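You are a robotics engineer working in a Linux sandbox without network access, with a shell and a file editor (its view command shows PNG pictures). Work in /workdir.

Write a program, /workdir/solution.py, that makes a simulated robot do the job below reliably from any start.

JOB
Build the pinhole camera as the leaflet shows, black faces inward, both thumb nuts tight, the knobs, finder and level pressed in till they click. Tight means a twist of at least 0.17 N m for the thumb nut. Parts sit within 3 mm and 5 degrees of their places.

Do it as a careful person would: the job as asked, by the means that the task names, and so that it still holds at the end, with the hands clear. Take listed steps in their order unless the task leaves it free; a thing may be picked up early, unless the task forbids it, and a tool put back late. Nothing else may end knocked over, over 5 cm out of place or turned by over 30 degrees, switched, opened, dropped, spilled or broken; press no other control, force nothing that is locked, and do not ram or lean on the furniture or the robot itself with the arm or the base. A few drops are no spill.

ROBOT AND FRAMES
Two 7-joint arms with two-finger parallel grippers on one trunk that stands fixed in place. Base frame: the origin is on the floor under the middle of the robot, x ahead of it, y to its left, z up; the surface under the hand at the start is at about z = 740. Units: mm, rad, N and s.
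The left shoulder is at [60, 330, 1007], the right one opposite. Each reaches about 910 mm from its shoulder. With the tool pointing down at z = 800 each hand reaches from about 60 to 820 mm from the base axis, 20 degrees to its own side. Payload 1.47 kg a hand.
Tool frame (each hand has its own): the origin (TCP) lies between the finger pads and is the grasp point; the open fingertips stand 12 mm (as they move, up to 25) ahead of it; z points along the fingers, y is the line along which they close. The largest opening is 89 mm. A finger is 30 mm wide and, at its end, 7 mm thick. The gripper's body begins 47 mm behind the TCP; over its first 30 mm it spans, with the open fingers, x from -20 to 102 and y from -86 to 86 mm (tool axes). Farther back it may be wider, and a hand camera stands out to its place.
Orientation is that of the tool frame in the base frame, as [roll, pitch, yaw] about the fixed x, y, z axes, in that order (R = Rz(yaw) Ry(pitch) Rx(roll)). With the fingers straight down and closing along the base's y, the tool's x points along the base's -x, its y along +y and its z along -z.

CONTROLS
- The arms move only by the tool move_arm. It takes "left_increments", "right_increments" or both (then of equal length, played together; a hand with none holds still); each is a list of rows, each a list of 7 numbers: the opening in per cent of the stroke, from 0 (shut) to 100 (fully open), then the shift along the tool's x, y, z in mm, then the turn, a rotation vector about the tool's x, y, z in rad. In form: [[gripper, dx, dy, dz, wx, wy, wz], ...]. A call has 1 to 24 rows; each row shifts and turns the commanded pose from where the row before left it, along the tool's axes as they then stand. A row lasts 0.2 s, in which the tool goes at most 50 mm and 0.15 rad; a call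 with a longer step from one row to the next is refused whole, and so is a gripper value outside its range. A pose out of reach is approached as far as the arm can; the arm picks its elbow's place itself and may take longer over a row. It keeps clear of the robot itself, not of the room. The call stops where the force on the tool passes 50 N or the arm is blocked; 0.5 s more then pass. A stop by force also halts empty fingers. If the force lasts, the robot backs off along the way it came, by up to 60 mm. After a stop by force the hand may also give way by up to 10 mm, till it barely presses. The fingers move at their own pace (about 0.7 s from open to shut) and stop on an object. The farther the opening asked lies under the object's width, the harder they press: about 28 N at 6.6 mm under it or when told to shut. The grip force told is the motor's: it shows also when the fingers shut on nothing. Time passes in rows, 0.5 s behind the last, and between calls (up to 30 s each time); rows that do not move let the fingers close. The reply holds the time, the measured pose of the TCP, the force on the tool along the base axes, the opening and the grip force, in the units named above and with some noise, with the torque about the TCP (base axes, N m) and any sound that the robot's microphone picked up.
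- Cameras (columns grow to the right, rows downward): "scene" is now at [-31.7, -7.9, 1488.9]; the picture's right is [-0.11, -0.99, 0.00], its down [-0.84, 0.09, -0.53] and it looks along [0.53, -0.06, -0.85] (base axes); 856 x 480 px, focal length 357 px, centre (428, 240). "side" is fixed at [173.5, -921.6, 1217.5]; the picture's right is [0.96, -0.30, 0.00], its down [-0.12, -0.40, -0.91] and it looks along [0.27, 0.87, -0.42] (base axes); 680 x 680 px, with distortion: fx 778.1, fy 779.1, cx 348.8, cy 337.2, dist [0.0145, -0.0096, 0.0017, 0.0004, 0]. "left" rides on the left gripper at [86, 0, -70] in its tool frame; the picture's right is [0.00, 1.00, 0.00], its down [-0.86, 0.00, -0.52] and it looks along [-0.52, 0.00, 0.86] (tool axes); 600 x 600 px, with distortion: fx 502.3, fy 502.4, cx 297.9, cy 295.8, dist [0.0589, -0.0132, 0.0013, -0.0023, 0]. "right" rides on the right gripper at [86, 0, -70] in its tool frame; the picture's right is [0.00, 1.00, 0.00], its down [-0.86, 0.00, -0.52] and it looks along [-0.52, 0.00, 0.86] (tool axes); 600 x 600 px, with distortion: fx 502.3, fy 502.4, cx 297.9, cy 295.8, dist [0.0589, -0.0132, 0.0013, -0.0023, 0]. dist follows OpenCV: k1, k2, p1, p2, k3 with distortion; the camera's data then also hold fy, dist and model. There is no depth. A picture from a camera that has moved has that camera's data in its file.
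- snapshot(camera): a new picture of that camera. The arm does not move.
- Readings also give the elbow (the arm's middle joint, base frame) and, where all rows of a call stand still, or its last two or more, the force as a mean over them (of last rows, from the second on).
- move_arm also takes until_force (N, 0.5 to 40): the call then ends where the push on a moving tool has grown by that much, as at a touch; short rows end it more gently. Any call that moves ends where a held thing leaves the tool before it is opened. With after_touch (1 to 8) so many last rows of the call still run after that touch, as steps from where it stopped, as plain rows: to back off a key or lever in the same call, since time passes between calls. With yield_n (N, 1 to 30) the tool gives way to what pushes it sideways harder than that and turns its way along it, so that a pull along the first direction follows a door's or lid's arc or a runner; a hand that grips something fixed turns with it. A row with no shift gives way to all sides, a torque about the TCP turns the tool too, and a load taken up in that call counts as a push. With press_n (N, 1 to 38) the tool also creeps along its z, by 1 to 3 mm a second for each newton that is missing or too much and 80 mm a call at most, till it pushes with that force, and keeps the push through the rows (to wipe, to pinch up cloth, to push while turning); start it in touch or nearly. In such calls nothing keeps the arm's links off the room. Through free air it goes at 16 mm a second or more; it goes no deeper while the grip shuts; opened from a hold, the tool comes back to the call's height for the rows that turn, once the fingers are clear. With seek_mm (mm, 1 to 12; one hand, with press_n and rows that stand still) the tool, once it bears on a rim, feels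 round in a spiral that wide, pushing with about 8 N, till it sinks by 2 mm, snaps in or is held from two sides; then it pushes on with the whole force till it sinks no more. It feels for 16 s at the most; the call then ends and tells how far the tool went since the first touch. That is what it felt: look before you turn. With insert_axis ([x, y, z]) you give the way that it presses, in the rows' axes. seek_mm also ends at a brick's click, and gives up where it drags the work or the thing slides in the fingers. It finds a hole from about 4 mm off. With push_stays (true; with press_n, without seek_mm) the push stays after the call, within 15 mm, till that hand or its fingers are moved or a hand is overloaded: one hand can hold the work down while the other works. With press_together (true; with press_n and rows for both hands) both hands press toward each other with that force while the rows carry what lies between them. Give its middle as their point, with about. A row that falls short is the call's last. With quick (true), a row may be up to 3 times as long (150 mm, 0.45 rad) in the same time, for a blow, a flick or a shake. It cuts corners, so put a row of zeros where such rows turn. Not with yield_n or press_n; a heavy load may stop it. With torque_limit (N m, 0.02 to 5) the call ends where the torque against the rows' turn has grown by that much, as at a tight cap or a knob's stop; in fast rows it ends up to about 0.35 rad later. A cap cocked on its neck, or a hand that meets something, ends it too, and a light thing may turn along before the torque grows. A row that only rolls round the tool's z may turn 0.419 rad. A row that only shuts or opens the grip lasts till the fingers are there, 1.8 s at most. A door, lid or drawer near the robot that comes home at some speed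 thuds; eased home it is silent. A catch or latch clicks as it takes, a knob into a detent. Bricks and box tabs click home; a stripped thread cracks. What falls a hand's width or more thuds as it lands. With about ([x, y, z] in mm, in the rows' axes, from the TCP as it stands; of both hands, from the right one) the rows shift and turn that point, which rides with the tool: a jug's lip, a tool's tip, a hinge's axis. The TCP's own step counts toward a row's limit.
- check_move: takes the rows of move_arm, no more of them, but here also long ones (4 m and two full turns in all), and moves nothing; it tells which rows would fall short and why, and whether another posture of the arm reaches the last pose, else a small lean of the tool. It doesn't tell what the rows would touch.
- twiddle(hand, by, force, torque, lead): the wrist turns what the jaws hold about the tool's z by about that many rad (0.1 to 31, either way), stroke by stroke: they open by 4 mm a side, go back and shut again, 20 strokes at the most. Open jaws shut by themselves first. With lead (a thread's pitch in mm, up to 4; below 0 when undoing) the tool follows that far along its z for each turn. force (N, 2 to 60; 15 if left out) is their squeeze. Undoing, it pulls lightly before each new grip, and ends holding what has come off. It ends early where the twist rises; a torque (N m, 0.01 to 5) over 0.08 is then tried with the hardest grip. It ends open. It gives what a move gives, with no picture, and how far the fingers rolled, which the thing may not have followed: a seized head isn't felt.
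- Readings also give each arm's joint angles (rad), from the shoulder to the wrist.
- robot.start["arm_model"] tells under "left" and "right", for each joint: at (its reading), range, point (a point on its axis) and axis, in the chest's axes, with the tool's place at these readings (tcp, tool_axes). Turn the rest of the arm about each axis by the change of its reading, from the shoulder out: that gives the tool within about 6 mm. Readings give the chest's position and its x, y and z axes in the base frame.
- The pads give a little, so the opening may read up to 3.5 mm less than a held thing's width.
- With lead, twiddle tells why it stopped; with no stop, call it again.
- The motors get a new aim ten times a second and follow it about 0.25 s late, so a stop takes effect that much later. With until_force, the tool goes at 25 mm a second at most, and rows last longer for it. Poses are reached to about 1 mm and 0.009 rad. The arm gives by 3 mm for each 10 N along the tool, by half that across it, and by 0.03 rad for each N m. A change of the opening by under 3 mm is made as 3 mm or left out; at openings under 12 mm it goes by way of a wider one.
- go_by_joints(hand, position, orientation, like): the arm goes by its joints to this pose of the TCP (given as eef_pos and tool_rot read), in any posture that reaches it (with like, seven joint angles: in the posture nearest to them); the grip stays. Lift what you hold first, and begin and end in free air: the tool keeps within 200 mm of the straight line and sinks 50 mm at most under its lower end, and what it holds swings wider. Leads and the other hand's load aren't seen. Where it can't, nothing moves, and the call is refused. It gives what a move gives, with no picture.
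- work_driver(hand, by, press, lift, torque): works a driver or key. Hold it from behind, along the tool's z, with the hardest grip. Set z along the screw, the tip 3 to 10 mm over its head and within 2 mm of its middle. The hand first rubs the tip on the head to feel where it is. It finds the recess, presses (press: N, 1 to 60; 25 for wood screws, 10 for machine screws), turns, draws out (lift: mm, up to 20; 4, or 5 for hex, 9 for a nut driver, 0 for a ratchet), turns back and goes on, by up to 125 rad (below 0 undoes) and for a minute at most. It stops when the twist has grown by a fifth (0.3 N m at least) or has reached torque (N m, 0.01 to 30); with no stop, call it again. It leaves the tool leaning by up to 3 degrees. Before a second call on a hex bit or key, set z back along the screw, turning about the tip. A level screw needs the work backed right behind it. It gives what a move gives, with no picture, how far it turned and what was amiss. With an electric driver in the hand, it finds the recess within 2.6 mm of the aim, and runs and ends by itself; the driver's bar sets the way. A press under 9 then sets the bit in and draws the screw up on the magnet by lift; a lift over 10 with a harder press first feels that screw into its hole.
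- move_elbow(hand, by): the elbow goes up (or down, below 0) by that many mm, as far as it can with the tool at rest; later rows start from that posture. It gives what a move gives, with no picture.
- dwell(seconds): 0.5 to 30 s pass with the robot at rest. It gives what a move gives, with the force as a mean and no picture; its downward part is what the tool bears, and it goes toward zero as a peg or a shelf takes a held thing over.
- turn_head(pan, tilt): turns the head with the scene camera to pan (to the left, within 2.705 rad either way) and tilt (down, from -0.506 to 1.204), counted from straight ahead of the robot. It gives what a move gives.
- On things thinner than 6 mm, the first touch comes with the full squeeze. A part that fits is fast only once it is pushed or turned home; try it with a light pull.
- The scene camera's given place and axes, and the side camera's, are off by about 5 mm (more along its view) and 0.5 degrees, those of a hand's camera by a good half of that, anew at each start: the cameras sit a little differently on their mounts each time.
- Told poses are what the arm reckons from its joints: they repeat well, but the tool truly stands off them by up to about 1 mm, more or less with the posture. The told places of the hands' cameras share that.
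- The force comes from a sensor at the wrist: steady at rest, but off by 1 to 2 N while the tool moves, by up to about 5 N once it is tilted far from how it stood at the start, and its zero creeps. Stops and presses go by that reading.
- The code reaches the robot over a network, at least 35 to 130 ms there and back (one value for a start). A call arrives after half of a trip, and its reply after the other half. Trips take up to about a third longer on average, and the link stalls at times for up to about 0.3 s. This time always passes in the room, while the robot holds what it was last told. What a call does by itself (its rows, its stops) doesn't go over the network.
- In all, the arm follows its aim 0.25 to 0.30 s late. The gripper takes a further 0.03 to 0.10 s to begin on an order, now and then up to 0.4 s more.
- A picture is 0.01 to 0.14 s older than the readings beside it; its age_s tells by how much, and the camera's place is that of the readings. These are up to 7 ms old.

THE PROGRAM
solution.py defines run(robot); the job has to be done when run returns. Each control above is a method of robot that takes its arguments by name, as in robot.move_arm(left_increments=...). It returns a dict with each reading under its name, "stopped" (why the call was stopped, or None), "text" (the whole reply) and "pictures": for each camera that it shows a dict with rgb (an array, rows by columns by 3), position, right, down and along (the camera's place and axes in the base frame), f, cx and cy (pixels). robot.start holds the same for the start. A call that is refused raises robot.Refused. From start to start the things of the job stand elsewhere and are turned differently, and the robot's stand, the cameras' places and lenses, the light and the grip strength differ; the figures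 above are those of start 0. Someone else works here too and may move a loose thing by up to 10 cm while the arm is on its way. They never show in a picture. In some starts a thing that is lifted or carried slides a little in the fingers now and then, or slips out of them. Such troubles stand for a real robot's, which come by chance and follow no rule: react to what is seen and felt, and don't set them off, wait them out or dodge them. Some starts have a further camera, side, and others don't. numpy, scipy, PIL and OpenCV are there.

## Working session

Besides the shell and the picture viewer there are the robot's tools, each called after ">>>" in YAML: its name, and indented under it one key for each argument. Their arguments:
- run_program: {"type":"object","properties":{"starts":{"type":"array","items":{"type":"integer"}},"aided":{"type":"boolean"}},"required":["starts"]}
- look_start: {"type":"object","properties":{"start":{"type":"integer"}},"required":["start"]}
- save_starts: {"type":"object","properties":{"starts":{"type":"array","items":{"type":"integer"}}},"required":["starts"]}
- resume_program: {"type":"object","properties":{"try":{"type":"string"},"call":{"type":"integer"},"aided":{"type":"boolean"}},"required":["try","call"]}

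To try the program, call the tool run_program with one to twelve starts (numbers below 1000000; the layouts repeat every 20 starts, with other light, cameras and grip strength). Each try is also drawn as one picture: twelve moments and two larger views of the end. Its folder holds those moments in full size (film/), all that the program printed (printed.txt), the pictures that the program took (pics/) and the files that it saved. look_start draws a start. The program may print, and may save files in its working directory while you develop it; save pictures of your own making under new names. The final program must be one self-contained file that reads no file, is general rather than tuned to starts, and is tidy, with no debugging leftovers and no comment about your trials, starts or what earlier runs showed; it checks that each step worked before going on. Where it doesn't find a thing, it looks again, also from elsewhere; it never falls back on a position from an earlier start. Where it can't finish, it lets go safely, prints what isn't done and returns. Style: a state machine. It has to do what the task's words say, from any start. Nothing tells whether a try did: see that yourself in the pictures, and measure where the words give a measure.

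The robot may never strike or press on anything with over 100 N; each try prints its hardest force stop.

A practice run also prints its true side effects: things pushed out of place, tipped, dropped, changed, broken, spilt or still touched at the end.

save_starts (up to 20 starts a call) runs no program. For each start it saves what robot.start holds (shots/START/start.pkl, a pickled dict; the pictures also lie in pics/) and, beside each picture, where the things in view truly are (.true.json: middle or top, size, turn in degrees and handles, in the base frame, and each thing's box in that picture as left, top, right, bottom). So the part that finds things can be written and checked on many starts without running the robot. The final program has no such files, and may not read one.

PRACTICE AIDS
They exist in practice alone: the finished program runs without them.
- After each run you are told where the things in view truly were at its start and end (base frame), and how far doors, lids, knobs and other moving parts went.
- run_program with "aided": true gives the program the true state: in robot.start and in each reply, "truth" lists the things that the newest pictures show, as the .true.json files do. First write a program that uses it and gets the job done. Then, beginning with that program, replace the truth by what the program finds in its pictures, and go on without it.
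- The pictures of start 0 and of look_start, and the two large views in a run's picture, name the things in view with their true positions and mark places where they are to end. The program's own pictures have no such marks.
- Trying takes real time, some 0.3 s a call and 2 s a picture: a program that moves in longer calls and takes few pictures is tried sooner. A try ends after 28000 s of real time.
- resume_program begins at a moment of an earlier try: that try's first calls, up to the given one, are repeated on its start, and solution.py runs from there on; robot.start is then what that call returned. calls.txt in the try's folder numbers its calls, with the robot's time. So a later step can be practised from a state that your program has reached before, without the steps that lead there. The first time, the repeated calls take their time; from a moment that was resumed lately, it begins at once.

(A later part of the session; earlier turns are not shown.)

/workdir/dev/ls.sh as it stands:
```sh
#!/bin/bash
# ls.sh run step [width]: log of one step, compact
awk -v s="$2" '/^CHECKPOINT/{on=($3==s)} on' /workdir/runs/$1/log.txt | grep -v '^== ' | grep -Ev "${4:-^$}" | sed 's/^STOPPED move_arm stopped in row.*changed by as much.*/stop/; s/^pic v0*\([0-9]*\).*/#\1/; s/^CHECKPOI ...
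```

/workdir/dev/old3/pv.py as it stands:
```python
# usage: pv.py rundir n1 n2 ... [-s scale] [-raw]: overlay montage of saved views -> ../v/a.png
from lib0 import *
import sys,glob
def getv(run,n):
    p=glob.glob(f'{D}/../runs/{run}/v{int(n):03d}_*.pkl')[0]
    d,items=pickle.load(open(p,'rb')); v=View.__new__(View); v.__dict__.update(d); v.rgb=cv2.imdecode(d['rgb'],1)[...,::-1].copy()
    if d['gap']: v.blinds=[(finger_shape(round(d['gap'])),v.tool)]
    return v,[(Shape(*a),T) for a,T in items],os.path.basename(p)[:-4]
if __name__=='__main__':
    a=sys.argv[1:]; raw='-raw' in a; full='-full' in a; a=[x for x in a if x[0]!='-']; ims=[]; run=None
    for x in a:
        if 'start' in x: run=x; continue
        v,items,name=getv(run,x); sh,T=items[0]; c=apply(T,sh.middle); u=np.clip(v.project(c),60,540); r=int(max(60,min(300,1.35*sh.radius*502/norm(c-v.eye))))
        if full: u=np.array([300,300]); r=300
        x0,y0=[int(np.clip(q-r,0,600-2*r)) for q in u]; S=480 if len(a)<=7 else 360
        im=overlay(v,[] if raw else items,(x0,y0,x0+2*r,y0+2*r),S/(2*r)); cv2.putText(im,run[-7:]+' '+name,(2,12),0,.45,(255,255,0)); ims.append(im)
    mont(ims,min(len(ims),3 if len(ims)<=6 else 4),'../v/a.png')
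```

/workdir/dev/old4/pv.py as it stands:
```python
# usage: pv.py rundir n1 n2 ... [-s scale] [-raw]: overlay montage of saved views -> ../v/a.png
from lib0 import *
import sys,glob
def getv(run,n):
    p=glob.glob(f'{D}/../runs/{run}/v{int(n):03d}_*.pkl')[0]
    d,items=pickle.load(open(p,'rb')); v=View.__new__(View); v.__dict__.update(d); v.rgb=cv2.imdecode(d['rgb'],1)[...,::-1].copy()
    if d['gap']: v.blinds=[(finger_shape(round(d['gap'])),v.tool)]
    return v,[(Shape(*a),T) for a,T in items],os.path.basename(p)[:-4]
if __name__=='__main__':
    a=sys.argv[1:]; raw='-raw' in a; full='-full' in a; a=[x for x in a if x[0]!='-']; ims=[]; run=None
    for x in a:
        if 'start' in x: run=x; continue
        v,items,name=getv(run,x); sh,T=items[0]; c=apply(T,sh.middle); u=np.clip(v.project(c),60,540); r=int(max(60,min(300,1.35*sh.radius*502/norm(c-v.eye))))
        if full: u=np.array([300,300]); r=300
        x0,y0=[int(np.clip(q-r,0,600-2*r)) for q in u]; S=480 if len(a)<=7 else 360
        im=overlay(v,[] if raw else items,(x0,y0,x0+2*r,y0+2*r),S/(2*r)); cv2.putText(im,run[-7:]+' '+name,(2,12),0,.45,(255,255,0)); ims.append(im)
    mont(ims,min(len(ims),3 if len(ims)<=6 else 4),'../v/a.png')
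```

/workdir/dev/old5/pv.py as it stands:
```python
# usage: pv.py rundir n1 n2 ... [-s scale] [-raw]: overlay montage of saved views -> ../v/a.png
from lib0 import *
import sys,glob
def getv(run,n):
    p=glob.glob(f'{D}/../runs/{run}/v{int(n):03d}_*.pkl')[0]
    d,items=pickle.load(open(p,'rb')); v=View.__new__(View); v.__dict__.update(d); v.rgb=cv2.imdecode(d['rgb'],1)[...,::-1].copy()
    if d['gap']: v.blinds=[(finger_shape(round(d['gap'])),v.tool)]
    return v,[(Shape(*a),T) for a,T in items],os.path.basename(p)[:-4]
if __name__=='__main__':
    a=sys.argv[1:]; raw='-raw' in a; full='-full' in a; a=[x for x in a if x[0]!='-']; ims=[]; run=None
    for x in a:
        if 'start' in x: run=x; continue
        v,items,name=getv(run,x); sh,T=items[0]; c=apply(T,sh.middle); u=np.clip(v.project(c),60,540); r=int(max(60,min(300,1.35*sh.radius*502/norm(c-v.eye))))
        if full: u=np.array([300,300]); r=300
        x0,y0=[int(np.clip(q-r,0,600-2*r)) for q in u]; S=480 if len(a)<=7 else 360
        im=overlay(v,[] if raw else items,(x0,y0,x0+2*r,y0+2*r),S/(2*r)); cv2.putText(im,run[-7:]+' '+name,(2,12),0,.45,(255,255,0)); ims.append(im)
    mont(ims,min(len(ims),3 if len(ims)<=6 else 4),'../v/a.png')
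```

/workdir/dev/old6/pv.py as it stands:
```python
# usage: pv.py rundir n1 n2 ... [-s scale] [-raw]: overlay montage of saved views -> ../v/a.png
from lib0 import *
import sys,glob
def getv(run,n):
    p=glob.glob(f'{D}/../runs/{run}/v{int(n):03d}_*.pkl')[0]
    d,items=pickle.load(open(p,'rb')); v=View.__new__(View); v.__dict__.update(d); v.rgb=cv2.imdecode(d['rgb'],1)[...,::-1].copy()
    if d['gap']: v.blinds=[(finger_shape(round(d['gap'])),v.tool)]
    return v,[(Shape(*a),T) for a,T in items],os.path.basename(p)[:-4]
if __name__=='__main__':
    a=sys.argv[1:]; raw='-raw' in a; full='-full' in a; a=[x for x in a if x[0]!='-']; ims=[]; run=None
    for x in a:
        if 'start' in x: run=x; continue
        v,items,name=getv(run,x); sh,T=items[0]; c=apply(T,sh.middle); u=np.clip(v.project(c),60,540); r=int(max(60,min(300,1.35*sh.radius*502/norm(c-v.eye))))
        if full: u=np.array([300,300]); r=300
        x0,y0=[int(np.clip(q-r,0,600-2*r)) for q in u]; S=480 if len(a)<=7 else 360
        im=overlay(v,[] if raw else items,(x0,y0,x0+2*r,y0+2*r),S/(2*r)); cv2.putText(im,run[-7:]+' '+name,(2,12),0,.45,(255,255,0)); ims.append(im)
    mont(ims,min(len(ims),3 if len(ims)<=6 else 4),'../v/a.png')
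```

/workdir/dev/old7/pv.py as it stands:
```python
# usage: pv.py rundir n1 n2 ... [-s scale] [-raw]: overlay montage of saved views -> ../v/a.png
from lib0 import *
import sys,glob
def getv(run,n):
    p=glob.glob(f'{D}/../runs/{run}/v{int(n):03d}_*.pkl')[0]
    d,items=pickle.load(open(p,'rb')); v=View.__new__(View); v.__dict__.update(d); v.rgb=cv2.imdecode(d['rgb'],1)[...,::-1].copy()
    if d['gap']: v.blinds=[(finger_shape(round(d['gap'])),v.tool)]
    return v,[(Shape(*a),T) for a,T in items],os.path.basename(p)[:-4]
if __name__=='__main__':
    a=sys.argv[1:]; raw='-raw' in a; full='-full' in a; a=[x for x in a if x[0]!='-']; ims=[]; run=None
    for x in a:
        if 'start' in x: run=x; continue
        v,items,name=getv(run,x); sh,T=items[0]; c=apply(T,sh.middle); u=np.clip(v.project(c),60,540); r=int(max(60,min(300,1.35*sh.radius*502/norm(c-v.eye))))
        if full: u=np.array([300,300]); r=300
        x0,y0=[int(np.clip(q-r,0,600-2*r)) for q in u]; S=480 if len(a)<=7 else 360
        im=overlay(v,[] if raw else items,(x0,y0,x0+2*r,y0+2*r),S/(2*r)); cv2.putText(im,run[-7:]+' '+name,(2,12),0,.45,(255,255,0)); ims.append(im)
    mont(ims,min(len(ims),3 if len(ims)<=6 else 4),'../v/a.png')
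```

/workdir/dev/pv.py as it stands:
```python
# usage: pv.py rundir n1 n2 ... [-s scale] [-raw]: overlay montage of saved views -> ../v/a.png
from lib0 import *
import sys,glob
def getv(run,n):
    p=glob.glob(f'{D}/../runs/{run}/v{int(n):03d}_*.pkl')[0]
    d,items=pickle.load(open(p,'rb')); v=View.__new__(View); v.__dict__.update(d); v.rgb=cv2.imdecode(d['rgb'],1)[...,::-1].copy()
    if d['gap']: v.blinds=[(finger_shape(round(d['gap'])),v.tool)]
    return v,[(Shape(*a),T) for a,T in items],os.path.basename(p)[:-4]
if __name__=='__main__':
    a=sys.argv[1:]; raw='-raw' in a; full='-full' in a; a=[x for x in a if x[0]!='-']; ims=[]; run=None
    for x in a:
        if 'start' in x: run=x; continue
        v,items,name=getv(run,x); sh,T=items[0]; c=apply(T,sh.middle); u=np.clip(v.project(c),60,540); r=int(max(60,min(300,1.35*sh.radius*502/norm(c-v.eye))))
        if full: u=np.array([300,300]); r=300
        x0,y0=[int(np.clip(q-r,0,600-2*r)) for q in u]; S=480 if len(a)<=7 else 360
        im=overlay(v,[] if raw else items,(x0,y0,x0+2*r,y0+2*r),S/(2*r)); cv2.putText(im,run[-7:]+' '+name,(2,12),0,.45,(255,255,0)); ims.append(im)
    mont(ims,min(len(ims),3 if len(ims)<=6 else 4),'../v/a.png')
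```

View /workdir/runs/036_start64/film.png

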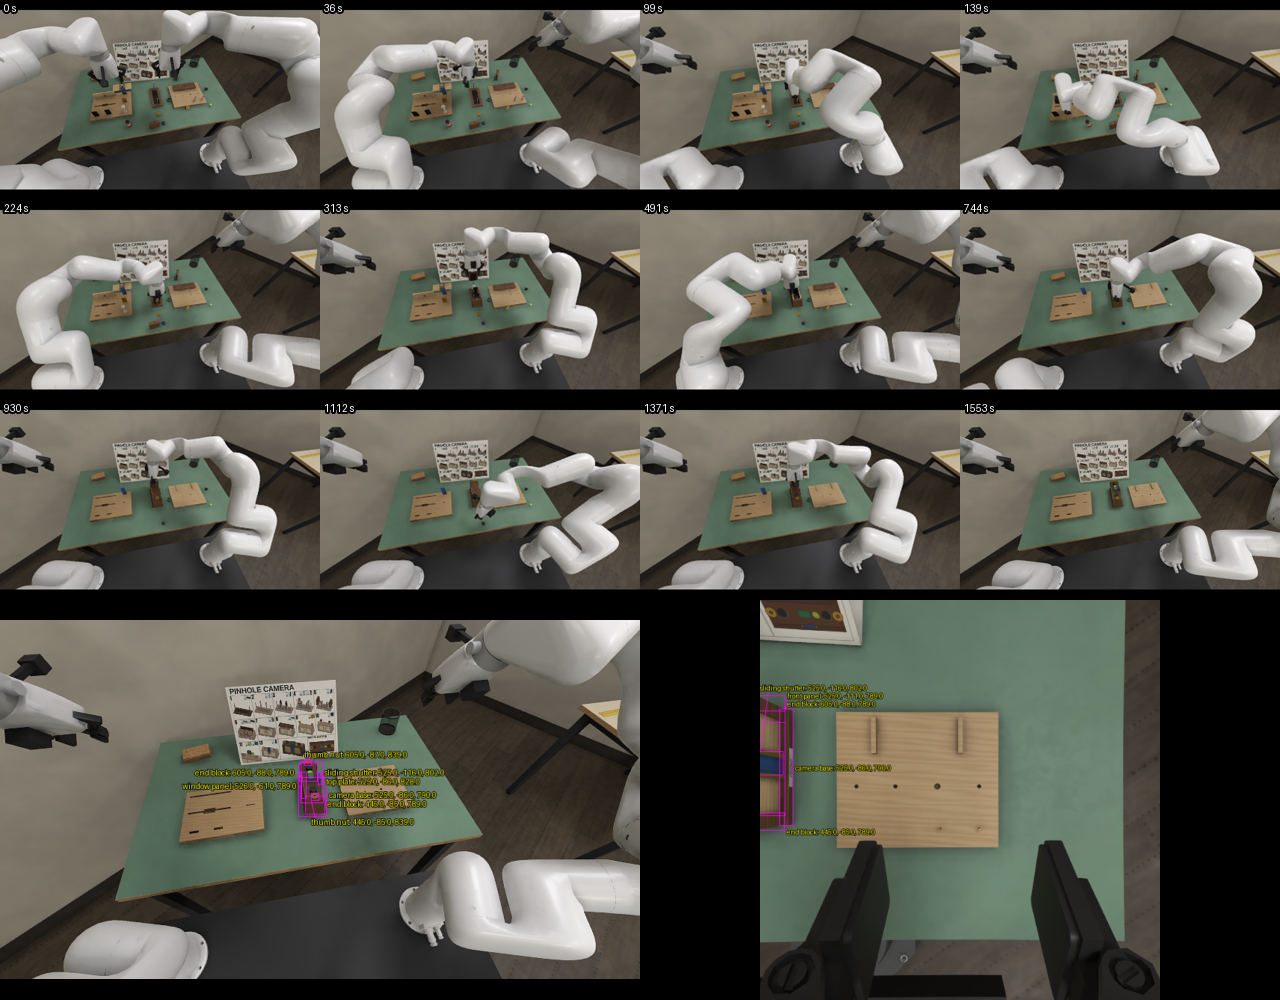

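```bash
cd /workdir/dev; python pv.py 036_start65 174 176 178 036_start75 57 60 62; grep -h "approach shutter\|approach pinhole" /workdir/runs/036_*/log.txt | cut -c1-120
```

```text
approach pinhole plate moved [-0.0 -0.4 0.0] 0.10 zz 1.00 merit 1.21 0.52 0.80 -0.22
approach shutter moved [-2.1 -0.2 -0.0] 1.97 zz 1.00 merit 1.10 0.85 0.50 0.03
approach pinhole plate moved [-0.9 -0.8 0.0] 0.47 zz 1.00 merit 1.13 0.71 0.58 -0.13
approach shutter moved [-1.2 -1.4 0.0] 3.65 zz 1.00 merit 1.22 0.73 0.49 -0.81
approach shutter NOT FOUND [-1.1 7.3 0.0] 2.98 zz 1.00 merit 0.77 0.53 0.24 -1.01
approach pinhole plate moved [1.0 -0.6 0.0] 0.41 zz 1.00 merit 1.27 0.82 0.75 0.09
approach pinhole plate moved [0.2 -0.5 0.0] 0.09 zz 1.00 merit 1.13 0.49 0.78 -0.16
approach shutter moved [-2.8 -0.5 -0.0] 1.38 zz 1.00 merit 1.17 0.86 0.56 0.02
approach pinhole plate moved [-0.9 -0.1 0.0] 0.25 zz 1.00 merit 1.28 0.80 0.74 0.03
approach shutter moved [-2.7 -0.4 -0.0] 2.58 zz 1.00 merit 1.29 0.84 0.54 -0.25
approach pinhole plate moved [0.5 0.1 0.0] 0.13 zz 1.00 merit 1.28 0.81 0.76 0.08
approach shutter moved [-0.8 0.6 0.0] 1.09 zz 1.00 merit 1.32 0.83 0.49 -0.65
approach pinhole plate moved [-0.4 -1.0 0.0] 0.09 zz 1.00 merit 1.09 0.59 0.67 -0.12
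approach shutter moved [-2.6 -1.0 -0.0] 1.61 zz 1.00 merit 1.08 0.83 0.50 0.02
approach pinhole plate moved [-0.2 -0.3 -0.0] 0.35 zz 1.00 merit 1.09 0.56 0.69 -0.15
approach shutter moved [-2.6 -0.4 -0.0] 1.64 zz 1.00 merit 1.09 0.87 0.49 0.06
approach pinhole plate moved [-1.6 0.4 -0.0] 1.24 zz 1.00 merit 0.94 0.83 0.43 0.13
approach shutter moved [-3.3 -0.9 -0.0] 0.61 zz 1.00 merit 1.13 0.85 0.54 0.03
approach pinhole plate moved [-0.0 -0.3 0.0] 0.14 zz 1.00 merit 1.00 0.51 0.62 -0.18
approach shutter moved [-2.7 0.9 -0.0] 1.33 zz 1.00 merit 1.14 0.87 0.54 0.05
approach pinhole plate moved [-1.2 0.1 -0.0] 3.27 zz 1.00 merit 1.00 0.83 0.49 0.13
approach pinhole plate NOT FOUND [-0.3 4.0 -0.0] 0.18 zz 1.00 merit 0.71 0.25 0.57 -0.22
```

View /workdir/v/a.png

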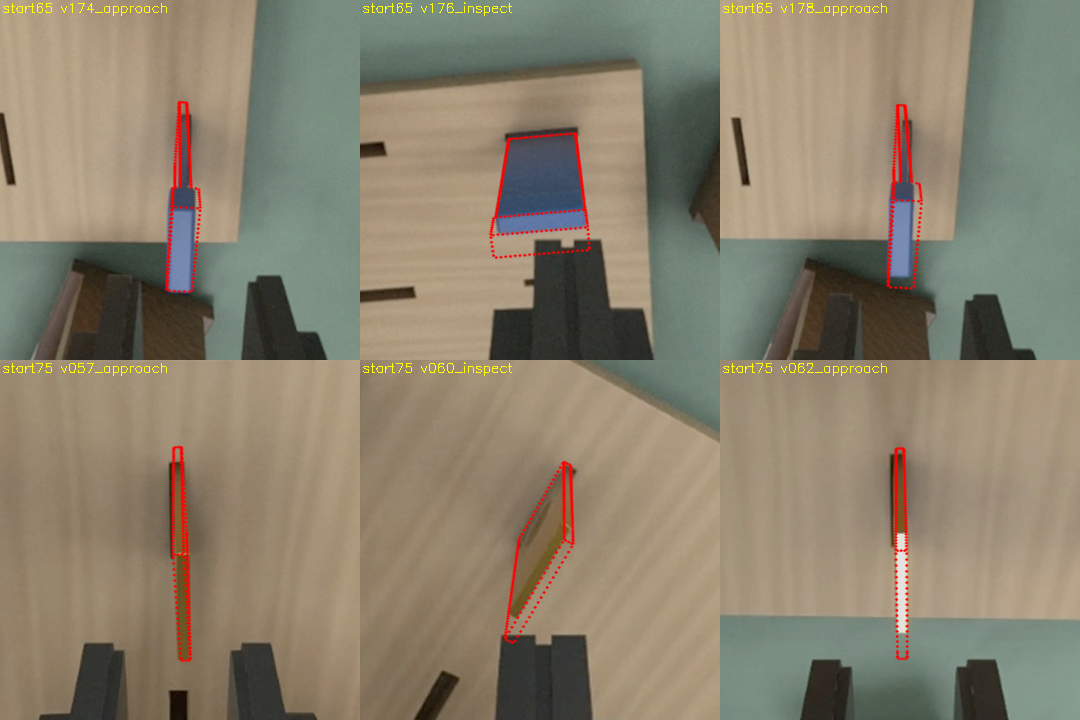

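```bash
cd /workdir/dev; cat p03_parts.py
```

```text
# ---------------------------------------------------------------- the kit
# A part's frame is that of the finished camera: x to the right as seen from the front, y to the
# back, z up from the part's seat.

DECK, WALL, POST = 14.0, 70.0, 101.0
LID = DECK + WALL + 8.0
QUARTER = math.pi / 2
BOTH = (-1, 1)


def hole(x, y, z, diameter, axis=2, paint="black"):
    return (np.array([x, y, z], float), diameter, axis, paint)


def base_shape():
    solids = [box(179.1, 79.0, (0, DECK), "walnut"), box(139.4, 43.2, (DECK, DECK + 0.1), "black"),
              box(60.2, (-39.8, -39.5), (2, DECK - 2), "white")]
    pins = ((80, 13, 9.5, 3.4), (80, -13, 9.5, 3.4), (53, 0, 10, 3), (31, -15.2, 14, 2.5),
            (31, 2, 14, 2.5), (31, 16, 30, 2.6))
    for k in BOTH:
        solids += [cyl(d, (DECK, DECK + h), "brass", (k * x, y)) for x, y, h, d in pins]
        solids.append(cyl(5.5, (DECK, POST - 0.5), "steel", (k * 80, 0)))
    return Shape(solids)


def tray_shape():
    solids = [box(249.9, 209.8, (0, 18), "pine")] + [box((k * 62, k * 70), (40, 95), (18, 28), "pine") for k in BOTH]
    solids += [cyl(2.6, (18, 36), "brass", (x, -75)) for x in (35, 95)]
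    return Shape(solids, [hole(x, -10, 18, d) for x, d in ((-95, 6), (-35, 6), (30, 9.4), (95, 6))], step=4)


def block_shape():
    solids = [box((-10, 5), 65.8, (0, WALL), "walnut"), box((5, 10), 43, (0, WALL), "walnut"),
              box((10, 10.1), 42, (2, WALL - 1), "black")]
    solids += [box((5, 10), (k * 28.5, k * 32.9), (0, WALL), "walnut") for k in BOTH]
    holes = [hole(0, 0, WALL, 7), hole(0, 0, 0, 7)] + [hole(0, k * 13, 0, 6) for k in BOTH]
    return Shape(solids, holes, step=2.0)


def panel_shape(front):
    """A side panel, lined with black on its +y face; the front one has rails on both faces."""
    solids = [box(148.6, 5.8, (0, 69.7), "pine"), box(138, (2.9, 3.0), (2, 68.7), "black")]
    if not front:
        return Shape(solids, [hole(0, y, 35, 17, 1, "red") for y in (-2.9, 3.0)], step=2.0)
    for k, (way, paint) in itertools.product(BOTH, ((-1, "brass"), (1, "black"))):
        solids += [box((k * 15.5, k * 18.9), (way * 2.9, way * 7), (0, 66), paint),
                   box((k * 12, k * 18.9), (way * 7, way * 9), (0, 66), paint)]
    return Shape(solids, [hole(0, y, 35, 17.8, 1, "steel") for y in (-2.9, 3.0)], step=2.0)


def top_shape():
    holes = [hole(k * 80, 0, z, 7) for k in BOTH for z in (0, 8)]
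    holes += [hole(k * 53, 0, z, 5.3) for k in BOTH for z in (0, 8)] + [hole(27.5, 0, 8, 5.3)]
    corners = [(4.55 * a, 4.55 * b, 8) for a, b in ((-1, -1), (1, -1), (1, 1), (-1, 1))]
    return Shape([box(180, 55.8, (0, 8), "walnut"), box(139, 43, (-0.05, 0), "black")], holes,
                 list(zip(corners, corners[1:] + corners[:1])), step=2.0)


def finder_shape():
    solids = [box(27.6, 18, (0, 4.5), "green"), box(27.6, 18, (23, 25.6), "green"),
              box(7.8, 7.8, (-6.5, 0), "steel")]
    solids += [box((k * 9.4, k * 13.8), 18, (4.5, 23), "green") for k in BOTH]
    return Shape(solids, step=1.2)


def tube(layers, bore):
    """Coaxial cylinders (diameter, top, paint), one on the other, with a bore through them."""
    bottoms = [0] + [top for _, top, _ in layers]
    return Shape([cyl(d, (z, top), paint) for z, (d, top, paint) in zip(bottoms, layers)],
                 [hole(0, 0, 0, bore), hole(0, 0, bottoms[-1], bore)], step=1.5)


class Jaw:
    """A way to pinch a part along one of its axes, over width, on faces that are rectangles
    (u0, u1, v0, v1), with the fingers aimed at one of the points aims (u, v). u and v are the other
    two axes in their order; frame has them for its x and z. A pinch along z starts at bottom."""

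    def __init__(self, axis, width, faces, aims, cost=0.0, bottom=0.0):
        self.axis, self.width, self.faces, self.aims, self.cost = axis, width, faces, aims, cost
        u, v = np.delete(np.eye(3), axis, 0)
        self.frame = pose(UP * (bottom + width / 2) * (axis == 2), np.column_stack([u, cross(v, u), v]))


class Kind:
    """A sort of thing.

    tints: the paints that show where it is. rests: how it can lie, as turns from upright; the
    first few (usual) are the likely ones, and stands are those in which it may be put down.
    spin: its likeness under turns about z (1, 2 or 0 for round). entry: heights over its seat
    where it meets something to go on or into; hosts names such parts. fall: how far over its
    seat it may be let go.
    """

    def __init__(self, name, shape, tints, rests=((0, 0, 0),), spin=1, ends_alike=False,
                 jaws=(), entry=(), fall=0.0, usual=1, stands=((0, 0, 0),), hosts=()):
        self.name, self.shape, self.spin, self.jaws = name, shape, spin, jaws
        self.tints = [PAINT[t] for t in tints.split()]
        self.rests, self.usual = [rot(r) for r in rests], usual
        self.stands, self.hosts = [rot(r) for r in stands], hosts
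        self.ends_alike, self.entry, self.fall = ends_alike, entry, fall

    def likenesses(self):
        """The poses in which it looks as it does at rest."""
        count = self.spin or 24
        spins = [turn(z=2 * math.pi * i / count) for i in range(count)]
        if self.ends_alike:
            spins += [shift(z=self.shape.hi[2]) @ turn(y=math.pi) @ S for S in spins]
        return spins


UPRIGHT, OVER = (0, 0, 0), (math.pi, 0, 0)
BACK, FACE = (-QUARTER, 0, 0), (QUARTER, 0, 0)
LEFT, RIGHT = (0, -QUARTER, 0), (0, QUARTER, 0)


def grid(*ranges):
    return list(itertools.product(*ranges))


def rod_jaw(width, height):
    return Jaw(1, width, [(-1, 1, 0, height)], grid((-7, 0), (height, height - 9, height / 2)))


def slab_jaws(axis, thickness, width, height):
    """Across a slab's faces at its top, or across its narrow sides."""
    aims = [(0, height), (0, height - 10), (0, height / 2), (0, 12)]
    return (Jaw(axis, thickness, [(-width / 2, width / 2, 0, height)], aims[:2]),
            Jaw(1 - axis, width, [(-thickness / 2, thickness / 2, 0, height)], aims, 1.5))


def end_jaw(bottom, top, side):
    """From end to end, for a part that lies too close to something to be taken by its sides."""
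    return Jaw(2, top - bottom, [(-side, side, -side, side)], grid((0, -5, 5), (0,)), 1.5, bottom)


RAILS = Jaw(0, 37.8, [(-9, -3, 0, 66), (3, 9, 0, 66)], grid((-15, -14, 14, 15), (44, 54)), 1.0)
KINDS = {kind.name: kind for kind in (
    Kind("rack", Shape([box(279.7, 209.7, (0, 22), "pine"), cyl(3, (22, 40), "brass", (95, -75))], step=4), "pine"),
    Kind("tray", tray_shape(), "pine"),
    Kind("leaflet", Shape([box(423.8, (0, 2), (0, 303), "print")], step=8), "white", [(-math.radians(30), 0, 0)]),
    Kind("base", base_shape(), "walnut black"),
    Kind("roller", Shape([cyl(10.5, (0, 64), "steel")], [hole(0, 0, z, d, paint=paint) for z in (0, 64)
                                                        for d, paint in ((10.5, "white"), (4.7, "black"))], step=1.5), "white", (UPRIGHT, RIGHT), 0, True,
         [rod_jaw(10.5, 64), end_jaw(0, 64, 4)], (30,), 6),
    Kind("baffle", Shape([box(7.9, 28.8, (0, 68.5), "black")], step=1.5), "black",
         (UPRIGHT, RIGHT, BACK), 2, False, (*slab_jaws(0, 8, 29, 68.5), end_jaw(0, 68.5, 4)), (14,), 6),
    Kind("film roll", tube([(24.7, 1.5, "black"), (24.4, 23.5, "red"), (24.4, 41.5, "white"),
                            (24.4, 63.5, "red"), (24.7, 65, "steel")], 6.3),
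         "red", (UPRIGHT, RIGHT), 0, True, [rod_jaw(25, 65), end_jaw(0, 65, 8)], (10,), 3),
    Kind("spool", tube([(25, 1.3, "white"), (12, 63.5, "white"), (25, 64.8, "white")], 6),
         "white", (UPRIGHT, RIGHT), 0, True,
         [Jaw(1, 25, [(-1, 1, 52, 65)], [(0, 65)]), Jaw(1, 12, [(-1, 1, 2, 63)], [(0, 36)], 1.0),
          end_jaw(0, 64.8, 8)],
         (10,), 3),
    Kind("end block", block_shape(), "walnut", (UPRIGHT, LEFT, RIGHT, BACK, FACE), 1, False,
         (Jaw(1, 66, [(-10, 10, 0, 70)], [(0, 70), (0, 58), (0, 35), (0, 12)]),
          Jaw(0, 20, [(-21, 21, 0, 70)], [(0, 70), (0, 35), (-33, 35), (33, 35)], 1.0), end_jaw(0, 70, 10)),
         (POST - DECK, 9.5), 2),
    Kind("front panel", panel_shape(True), "pine black", (UPRIGHT, BACK, FACE), 1, False,
         (Jaw(1, 18, [(-19, -12, 0, 66), (12, 19, 0, 66)], [(0, 70)]), RAILS), (WALL,), 2, usual=3,
         hosts=("end block",)),
    Kind("window panel", panel_shape(False), "pine black", (UPRIGHT, BACK, FACE), 1, False,
         (Jaw(1, 6, [(-74, 74, 0, 70)], [(0, 70)]), Jaw(2, 70, [(-74, 74, -3, 3)], grid((-56, -44, 44, 56), (0,)), 1.5)),
         (WALL,), 2, stands=(), hosts=("end block",)),
    Kind("pinhole plate", Shape([box(29.9, 2.4, (0, 68.7), "brass")], step=1.5), "brass",
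         (UPRIGHT, BACK), 2, False, slab_jaws(1, 2.5, 30, 68.7), (66,), 18, stands=(BACK,),
         hosts=("front panel",)),
    Kind("top plate", top_shape(), "walnut", (UPRIGHT, OVER), 1, False,
         [Jaw(1, 56, [(-90, 90, 0, 8)], grid((0, -25, 25, -50, 50), (8, 5)))], (POST - DECK - WALL,), 8),
    Kind("thumb nut", Shape([cyl(25, (3.3, 14), "brass"), cyl(14, (0, 3.3), "brass")],
                            [hole(0, 0, 14, 7), hole(0, 0, 0, 7)], step=1.2), "brass",
         (UPRIGHT, (0, 0.85, 0), RIGHT, OVER), 0, False,
         [Jaw(1, 25, [(-1, 1, 3.3, 14)], grid((-4, -2, 0, 3, 6), (2, 5, 8, 11, 14)))],
         (POST - LID,), 0, stands=(UPRIGHT, RIGHT)),
    Kind("knob", Shape([cyl(24.4, (3, 15.8), "grey"), cyl(13.8, (0, 3), "grey"),
                        cyl(3.8, (-15, 0), "steel")], [hole(0, 0, 15.8, 23.1, paint="grey")], step=1.2), "grey",
         (RIGHT, OVER, (0, 1.05, 0)), 0, False,
         [Jaw(1, 24.4, [(-1, 1, 3, 15.8)], grid((-4, -2, 0, 3), (4, 7, 10, 13, 16))),
          Jaw(1, 4, [(-1, 1, -15, 0)], grid((-2, 0, 2), (-13, -11, -9, -7))), end_jaw(-15, 15.8, 2.5)], (15,), 4, 3,
         stands=(RIGHT,), hosts=("top plate",)),
    Kind("level", Shape([cyl(18.8, (0, 11.8), "steel"), cyl(4.4, (-6.3, 0), "steel")],
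                        [hole(0, 0, 12.6, d, paint="lime") for d in (15.8, 7.7)], step=1.2), "lime",
         (UPRIGHT, RIGHT, OVER, (0, 0.66, 0)), 0, False,
         [Jaw(1, 19, [(-1, 1, 0, 12)], grid((-4, -2, 0, 3, 6), (0, 3, 6, 9, 12, 14))), end_jaw(-6.5, 12, 2.5)],
         (6.5,), 1, stands=(RIGHT,), hosts=("top plate",)),
    Kind("finder", finder_shape(), "green", (BACK, UPRIGHT, RIGHT, OVER, (0, 0.487, 0)), 2, False,
         (Jaw(0, 28, [(-9, 9, 0, 25.7)], grid((-9, -6, -3, 0), (13, 17, 21, 25.7))),
          Jaw(1, 18, [(-13.5, 13.5, 0, 25.7)], grid((-8, -4, 0), (13, 19, 25.7))), end_jaw(-6.7, 25.6, 4)), (7,), 2,
         stands=(BACK,), hosts=("top plate",)),
    Kind("shutter", Shape([box(29.6, 3.25, (0, 83.6), "blue"), box(29.6, 7.8, (83.6, 96), "blue")],
                          step=1.5), "blue", (UPRIGHT, BACK), 2, False,
         (Jaw(1, 8, [(-15, 15, 84, 96)], [(0, 96)]),
          Jaw(0, 30, [(-1.5, 1.5, 0, 84), (-4, 4, 84, 96)], [(0, 96), (0, 48)] + grid((-8, -7, 7, 8), (90, 96)), 1.5)),
         (66,), 6,
         stands=(BACK,), hosts=("front panel",)),
)}

PROP = Kind("prop", Shape([box(440, (0, 240), (0, 3), "print"), box(440, (100, 240), (3, 160), "print")], step=50), "")

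# Where the kit's holders keep their parts, in the holder's frame.
SLOTS = {
    "rack": [("baffle", shift(x, -75, 4) @ turn(z=QUARTER)) for x in (-95, -15)]
    + [("spool", shift(95, -75, 22)), ("front panel", shift(-50, 5, 4)),
       ("window panel", shift(-50, 80, 4)), ("pinhole plate", shift(95, 5, 4)),
       ("shutter", shift(95, 80, 4))],
    "tray": [("roller", shift(x, -75, 18)) for x in (35, 95)] + [("top plate", shift(0, 67.3, 28))],
}

# The leaflet's steps in their order: each part with its seat in the base's frame.
STEPS = (
    [("roller", shift(k * 31, 16, DECK)) for k in BOTH]
    + [("baffle", shift(k * 31, -6.6, DECK)) for k in BOTH]
    + [("film roll", shift(-53, 0, DECK)), ("spool", shift(53, 0, DECK)),
       ("end block", shift(-80, 0, DECK)), ("end block", shift(80, 0, DECK) @ turn(z=math.pi)),
       ("front panel", shift(0, -25, DECK)), ("window panel", shift(0, 25, DECK) @ turn(z=math.pi)),
       ("pinhole plate", shift(0, -20, DECK)), ("top plate", shift(0, 0, DECK + WALL))]
    + [("thumb nut", shift(k * 80, 0, LID)) for k in BOTH]
    + [("knob", shift(k * 53, 0, LID)) for k in BOTH]
    + [("level", shift(27.5, 0, LID)), ("finder", shift(0, 0, LID)), ("shutter", shift(0, -30, DECK))])
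```

```bash
cd /workdir/dev; ./ls.sh 036_start65 5 100 '^base|^host|^stop|STOPPED' | cut -c1-2600; echo; ./ls.sh 036_start65 5 100 '^base|^host|^load|^lowered|^retry|STOPPED|^loose|^lead' | cut -c1-4000
```

```text
CK step 5 spool call 165|plan spool  left 4.03 tip [3.1 0.0 53.4] tilts 15.00 15.00 gap 41 early 1.50|approach spool moved [1.1 -3.5 0.0] 0.96 zz 1.00 merit 1.51 0.83 0.67 -1.21|#24|gap 23.60 25 [-0.4 -0.4 0.3]|load [-0.0 0.0 -0.1] [0.2 0.1] 0.55 22.50|loose [-0.5 0.0 0.1] [0.2 -0.4] 0.66 34.66|lead 11.88 needs 7.11|#25|load [0.1 0.0 -0.1] [0.0 -0.2] 0.55 13.30|#26|aligned [0.3 -0.4] [-0.1 0.1 -0.1]|lowered 10.61 [0.1 -0.1] [0.0 0.1 0.4]|load [-0.1 -0.1 -0.1] [0.0 -0.2] 0.56 13.79|loose [-0.2 -0.1 0.1] [0.0 -0.5] 0.61 16.35|lead 2.74 needs 4.97|#27|retry 1 missed [0.3 0.1] aim [-0.5 0.0]|lowered 10.77 [-1.9 -0.1] [-0.1 0.1 0.3]|retry 2 missed [-1.9 -0.1] aim [-0.5 0.0]|lowered 10.37 [-0.6 0.3] [0.2 0.0 0.0]|retry 3 missed [-0.6 0.3] aim [-0.2 -0.5]|lowered 10.37 [-0.3 0.1] [-0.4 0.4 0.9]|retry 4 missed [-0.3 0.1] aim [1.0 0.0]|lowered 10.27 [1.2 0.1] [0.0 0.1 0.5]|load [-0.1 0.1 -0.0] [0.0 -0.0] 0.31 -0.72|loose [-1.2 -0.0 0.3] [0.0 -1.1] 0.40 3.32|lead 3.79 needs 1.88|#28|load [-0.1 0.2 -0.0] [-0.1 -0.0] 0.16 -12.37|load [-0.1 -0.0 -0.0] [-0.1 -0.0] 0.19 -10.21|lead 2.77 needs 2.56|#29|SLID|#30|retry 5 missed [3.9 -0.1] aim [1.0 0.0]|lowered 10.10 [0.7 0.7] [0.3 -0.2 0.3]|retry 6 missed [0.7 0.7] aim [0.8 -0.5]|lowered 10.00 [-0.2 0.4] [-0.1 0.0 0.4]|retry 7 missed [-0.2 0.4] aim [0.8 -0.5]|lowered 10.10 [-0.0 0.2] [0.1 0.1 0.9]|retry 8 missed [-0.0 0.2] aim [1.0 -0.2]|lowered 10.00 [0.7 0.5] [0.5 0.2 0.6]|load [-0.1 0.2 -0.0] [-0.0 -0.0] 0.26 -2.30|loose [-0.3 0.2 0.1] [-0.0 -1.3] 0.30 -0.70|lead 1.69 needs 3.06|#31|retry 9 missed [0.8 1.0] aim [1.0 -0.2]|lowered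 9.93 [1.0 0.8] [-0.1 0.4 0.6]|retry 10 missed [1.0 0.8] aim [0.8 -0.5]|lowered 10.13 [0.3 0.6] [0.4 0.2 0.6]|retry 11 missed [0.3 0.6] aim [0.8 -0.5]|lowered 10.03 [0.5 -0.9] [-0.2 -0.3 0.7]|retry 12 missed [0.5 -0.9] aim [1.0 -0.2]|lowered 10.03 [1.1 0.6] [0.4 0.1 0.3]|TROUBLE unjam the spool sticks 10.0 mm over its seat|lowered 0.23 [1.8 0.5] [0.0 -0.1 0.7]|inspect spool moved [-11.8 3.4 0.0] 5.61 zz 1.00 merit 1.85 0.97 0.88 -1.34|#32|plan spool  left 4.07 tip [3.1 0.0 53.4] tilts 14.99 15.00 gap 41 early 1.50|approach spool moved [0.8 -1.6 0.0] 12.15 zz 1.00 merit 1.59 0.96 0.63 -1.29|#33|gap 24.00 25 [0.1 -0.1 -0.1]|load [0.0 0.2 -0.1] [-0.3 0.2] 0.54 22.00|loose [-0.7 0.3 0.2] [-0.2 -0.5] 0.67 35.68|lead 13.40 needs 7.28|#34|load [0.2 -0.1 -0.0] [0.0 -0.1] 0.44 6.70|#35|aligned [0.1 0.3] [0.0 -0.0 0.0]|lowered 9.80 [-0.4 0.4] [-0.1 0.0 -0.1]|load [-0.1 -0.1 -0.0] [0.1 -0.0] 0.39 3.78|loose [-0.2 -0.3 0.0] [0.0 -0.4] 0.59 15.21|lead 11.21 needs 3.04|#36|retry 1 missed [0.5 0.2] aim [-0.2 

CK step 5 spool call 165|plan spool  left 4.03 tip [3.1 0.0 53.4] tilts 15.00 15.00 gap 41 early 1.50|approach spool moved [1.1 -3.5 0.0] 0.96 zz 1.00 merit 1.51 0.83 0.67 -1.21|#24|gap 23.60 25 [-0.4 -0.4 0.3]|#25|#26|aligned [0.3 -0.4] [-0.1 0.1 -0.1]|#27|#28|#29|SLID|#30|#31|TROUBLE unjam the spool sticks 10.0 mm over its seat|inspect spool moved [-11.8 3.4 0.0] 5.61 zz 1.00 merit 1.85 0.97 0.88 -1.34|#32|plan spool  left 4.07 tip [3.1 0.0 53.4] tilts 14.99 15.00 gap 41 early 1.50|approach spool moved [0.8 -1.6 0.0] 12.15 zz 1.00 merit 1.59 0.96 0.63 -1.29|#33|gap 24.00 25 [0.1 -0.1 -0.1]|#34|#35|aligned [0.1 0.3] [0.0 -0.0 0.0]|#36|#37|#38|verify [-0.2 -0.4 -1.3] [0.1 -0.1 -0.0] 0.16 -4.68|#39|verify [0.2 -0.0 0.9] [0.0 0.0 0.0] 0.13 -9.44|#40|touch 1.77|pressed 1.77 [-0.4 0.1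 8.4]|verify [-0.3 -0.2 1.9] [0.1 -0.0 0.0] 0.12 -10.03|#41|verify [0.2 0.7 0.0] [0.0 0.1 0.0] 0.09 -10.11|#42|TROUBLE grip the fingers met something|seek spool [405.1 62.1 786.4] 1.00 1.90 0.97 0.93|#43|inspect spool moved [-0.6 -0.6 0.0] 0.37 zz 1.00 merit 1.75 0.87 0.88 -1.30|#44|plan spool STAGE left 17.80 tip [3.5 0.0 63.0] tilts 60.02 60.00 gap 41 early 0.00|approach spool moved [0.3 -0.1 0.0] 4.53 zz 1.00 merit 1.74 0.99 0.76 -1.16|#45|gap 24.40 25 [0.1 -0.2 0.5]|#46|inspect spool moved [0.9 0.0 0.0] 27.90 zz 1.00 merit 1.87 0.98 0.89 -1.28|#47|plan spool  left 4.18 tip [3.1 0.0 53.4] tilts 14.98 15.00 gap 41 early 1.50|approach spool moved [0.1 -1.1 0.0] 2.53 zz 1.00 merit 1.62 0.96 0.66 -1.28|#48|gap 24.40 25 [0.3 -0.1 0.2]|#49|#50|aligned [0.2 -0.1] [0.1 -0.0 0.2]|#51|#52|#53|TROUBLE unjam the spool sticks 9.8 mm over its seat|inspect spool moved [-12.2 3.2 0.0] 90.80 zz 1.00 merit 1.85 0.97 0.88 -1.34|#54|plan spool  left 4.16 tip [3.1 0.0 53.4] tilts 15.00 15.00 gap 41 early 1.50|approach spool moved [0.5 -0.4 0.0] 3.83 zz 1.00 merit 1.67 0.96 0.71 -1.32|#55|gap 23.20 25 [0.1 -0.4 0.0]|#56|#57||#58|#59|aligned [-0.0 -0.2] [0.1 -0.1 0.3]|#60|#61|#62|TROUBLE unjam the spool sticks 8.6 mm over its seat|inspect spool moved [-11.0 4.3 0.0] 91.45 zz 1.00 merit 1.87 0.98 0.89 -1.35|#63|plan spool  left 4.17 tip [3.1 0.0 53.4] tilts 14.97 15.00 gap 41 early 1.50|approach spool moved [0.5 -0.4 0.0] 1.02 zz 1.00 merit 1.65 0.97 0.68 -1.21|#64|gap 23.20 25 [0.1 -0.3 0.3]|#65|#66|aligned [-0.3 0.3] [-0.1 0.1 0.1]|#67|#68|#69|SLID|#70|#71|verify [-0.2 -0.6 -2.5] [0.2 -0.1 -0.0] 0.20 -2.99|#72|verify [0.2 -0.2 1.3] [0.1 0.2 -0.0] 0.14 -8.71|#73|touch 0.37|pressed 0.07 [-0.7 0.0 8.7]|verify [0.8 -0.0 -0.2] [0.0 0.2 -0.0] 0.17 -8.45|#74|verify [0.0 0.2 -1.2] [0.0 0.2 0.0] 0.09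 -10.22|#75|TROUBLE grip the fingers met something|seek spool [404.5 64.6 786.4] 1.00 1.90 0.97 0.93|#76|inspect spool moved [-0.2 0.4 0.0] 2.73 zz 1.00 merit 1.84 0.97 0.87 -1.53|#77|plan spool STAGE left 19.81 tip [3.5 0.0 63.0] tilts 59.95 60.00 gap 41 early 0.00|approach spool moved [0.2 -0.0 -0.0] 1.47 zz 1.00 merit 1.82 0.98 0.84 -0.88|#78|gap 24.80 25 [0.1 -0.1 0.0]|#79|inspect spool moved [1.6 -2.6 -0.0] 0.94 zz 1.00 merit 1.84 0.96 0.88 -1.32|#80|plan spool  right 4.52 tip [5.4 0.0 44.7] tilts 14.96 15.00 gap 41 early 3.00|approach spool moved [0.8 0.2 -0.0] 1.22 zz 1.00 merit 1.68 0.96 0.72 -1.16|#81|gap 24.40 25 [-0.2 0.0 0.0]|#82|#83|aligned [-0.3 -0.0] [0.3 -0.2 -0.0]|verify [0.2 -0.0 0.2] [-0.0 -0.1 0.0] 0.75 17.23|#84|
```

```bash
cd /workdir/dev; ./ls.sh 036_start66 15 110 | cut -c1-900; ./ls.sh 036_start70 8 110 | cut -c1-900; cat p04_view.py | sed -n '/^def fit/,/^def /p'
```

```text
CK step 15 knob call 554|leaning 0.52 0.57 (21.29 0.17)|inspect knob moved [4.9 0.3 2.9] 88.41 zz -0.00 merit 1.31 0.79 0.52 -0.48|#81|leaning 0.56 0.57 (0.72 0.03)|inspect knob moved [5.4 -0.9 2.9] 100.11 zz -0.00 merit 1.44 0.88 0.56 -0.77|#82|TROUBLE make_plan no way to take the knob|leaning 0.57 0.58 (18.87 0.11)|inspect knob moved [0.1 1.2 0.0] 4.49 zz -0.00 merit 1.42 0.86 0.57 -0.52|#83|leaning 0.53 0.53 (0.08 0.01)|inspect knob moved [-0.9 -1.9 0.0] 4.64 zz 0.00 merit 1.36 0.84 0.53 -0.51|#84|TROUBLE make_plan no way to take the knob|leaning 0.53 0.53 (11.49 0.04)|inspect knob moved [-3.4 -16.2 -2.9] 44.77 zz 0.50 merit 1.42 0.89 0.53 -0.40|#85|leaning 0.51 0.51 (0.69 0.02)|inspect knob moved [0.1 -1.1 -0.0] 6.16 zz -0.00 merit 1.36 0.85 0.51 -0.53|#86|TROUBLE make_plan no way to take the knob|leaning 0.51 0.53 (21.40 0.07)|told apart (40.74 6.58) 0.14 -259.00|inspect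 knob moved 
CK step 8 front panel call 275|inspect front panel moved [-0.5 0.0 0.0] 0.23 zz 1.00 merit 1.70 0.90 0.80 -1.39|#43|TROUBLE make_plan no way to take the front panel|inspect front panel moved [-0.2 -0.3 0.0] 0.09 zz 1.00 merit 1.72 0.91 0.81 -1.36|#44|TROUBLE make_plan no way to take the front panel|inspect front panel moved [-0.1 0.2 -0.1] 0.17 zz 1.00 merit 1.76 0.91 0.85 -1.15|#45|TROUBLE make_plan no way to take the front panel|inspect front panel moved [-0.0 0.3 0.0] 0.07 zz 1.00 merit 1.73 0.90 0.84 -1.06|#46|TROUBLE make_plan no way to take the front panel|inspect front panel moved [-0.0 -0.1 -0.0] 0.04 zz 1.00 merit 1.72 0.90 0.83 -1.18|#47|TROUBLE make_plan no way to take the front panel|inspect front panel moved [0.3 -0.0 -0.0] 0.04 zz 1.00 merit 1.76 0.91 0.85 -1.09|#48|TROUBLE make_plan no way to take the front panel|inspect front panel moved [-0.0 -0.2 0.0] 0.03 zz 1.00 merit
def fit(shape, T, views, freedom, frame=np.eye(3), about=None, others=(), reaches=FINE):
    """Fits a shape's pose to the edges in views.

    freedom holds the spreads allowed for shifts along and turns about the axes of frame.
    Returns the pose, the share of its edges that the pictures bear out, and the evidence for it:
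    the length of the edges seen less that of those missed, with edges that overlap counted once.
    """
    about = apply(T, shape.middle) if about is None else about
    stiffness = 1 / np.maximum(np.asarray(freedom, float), 1e-6) ** 2
    start, total, tracks = T, np.zeros(6), []
    for reach in reaches:
        tracks = [t for t in (Track(v, shape, T, others, reach) for v in views) if len(t.P)]
        if not tracks:
            return start, 0.0, 0
        for width in (0.7 * reach, 0.45 * reach, 0.3 * reach):
            H, b = np.diag(stiffness), stiffness * total
            for track in tracks:
                W, miss, weight, g = track.match(T, width)
                J = np.hstack([g @ frame, cross(W - about - frame @ total[:3], g) @ frame])
                weight = weight / (0.5 * width) ** 2 / 3
                H, b = H + (J.T * weight) @ J, b + J.T @ (weight * miss)
            total = total - np.linalg.solve(H, b)
            T = twist(total, frame, about) @ start
    weights = np.concatenate([t.match(T, 1.5)[2] for t in tracks])
    return T, float(weights.mean()), float((weights - 0.3) @ np.concatenate([t.lengths() for t in tracks]))


def calibrate(shape, T, views, mount, offsets):
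```

```bash
cd /workdir/dev; python pv.py 036_start65 24 25 26 29 36 39 41 43 83; cp /workdir/v/a.png /workdir/v/b.png; python pv.py 036_start66 81 82 85 036_start70 43 44 45 -full
```

```text
(no output)
```

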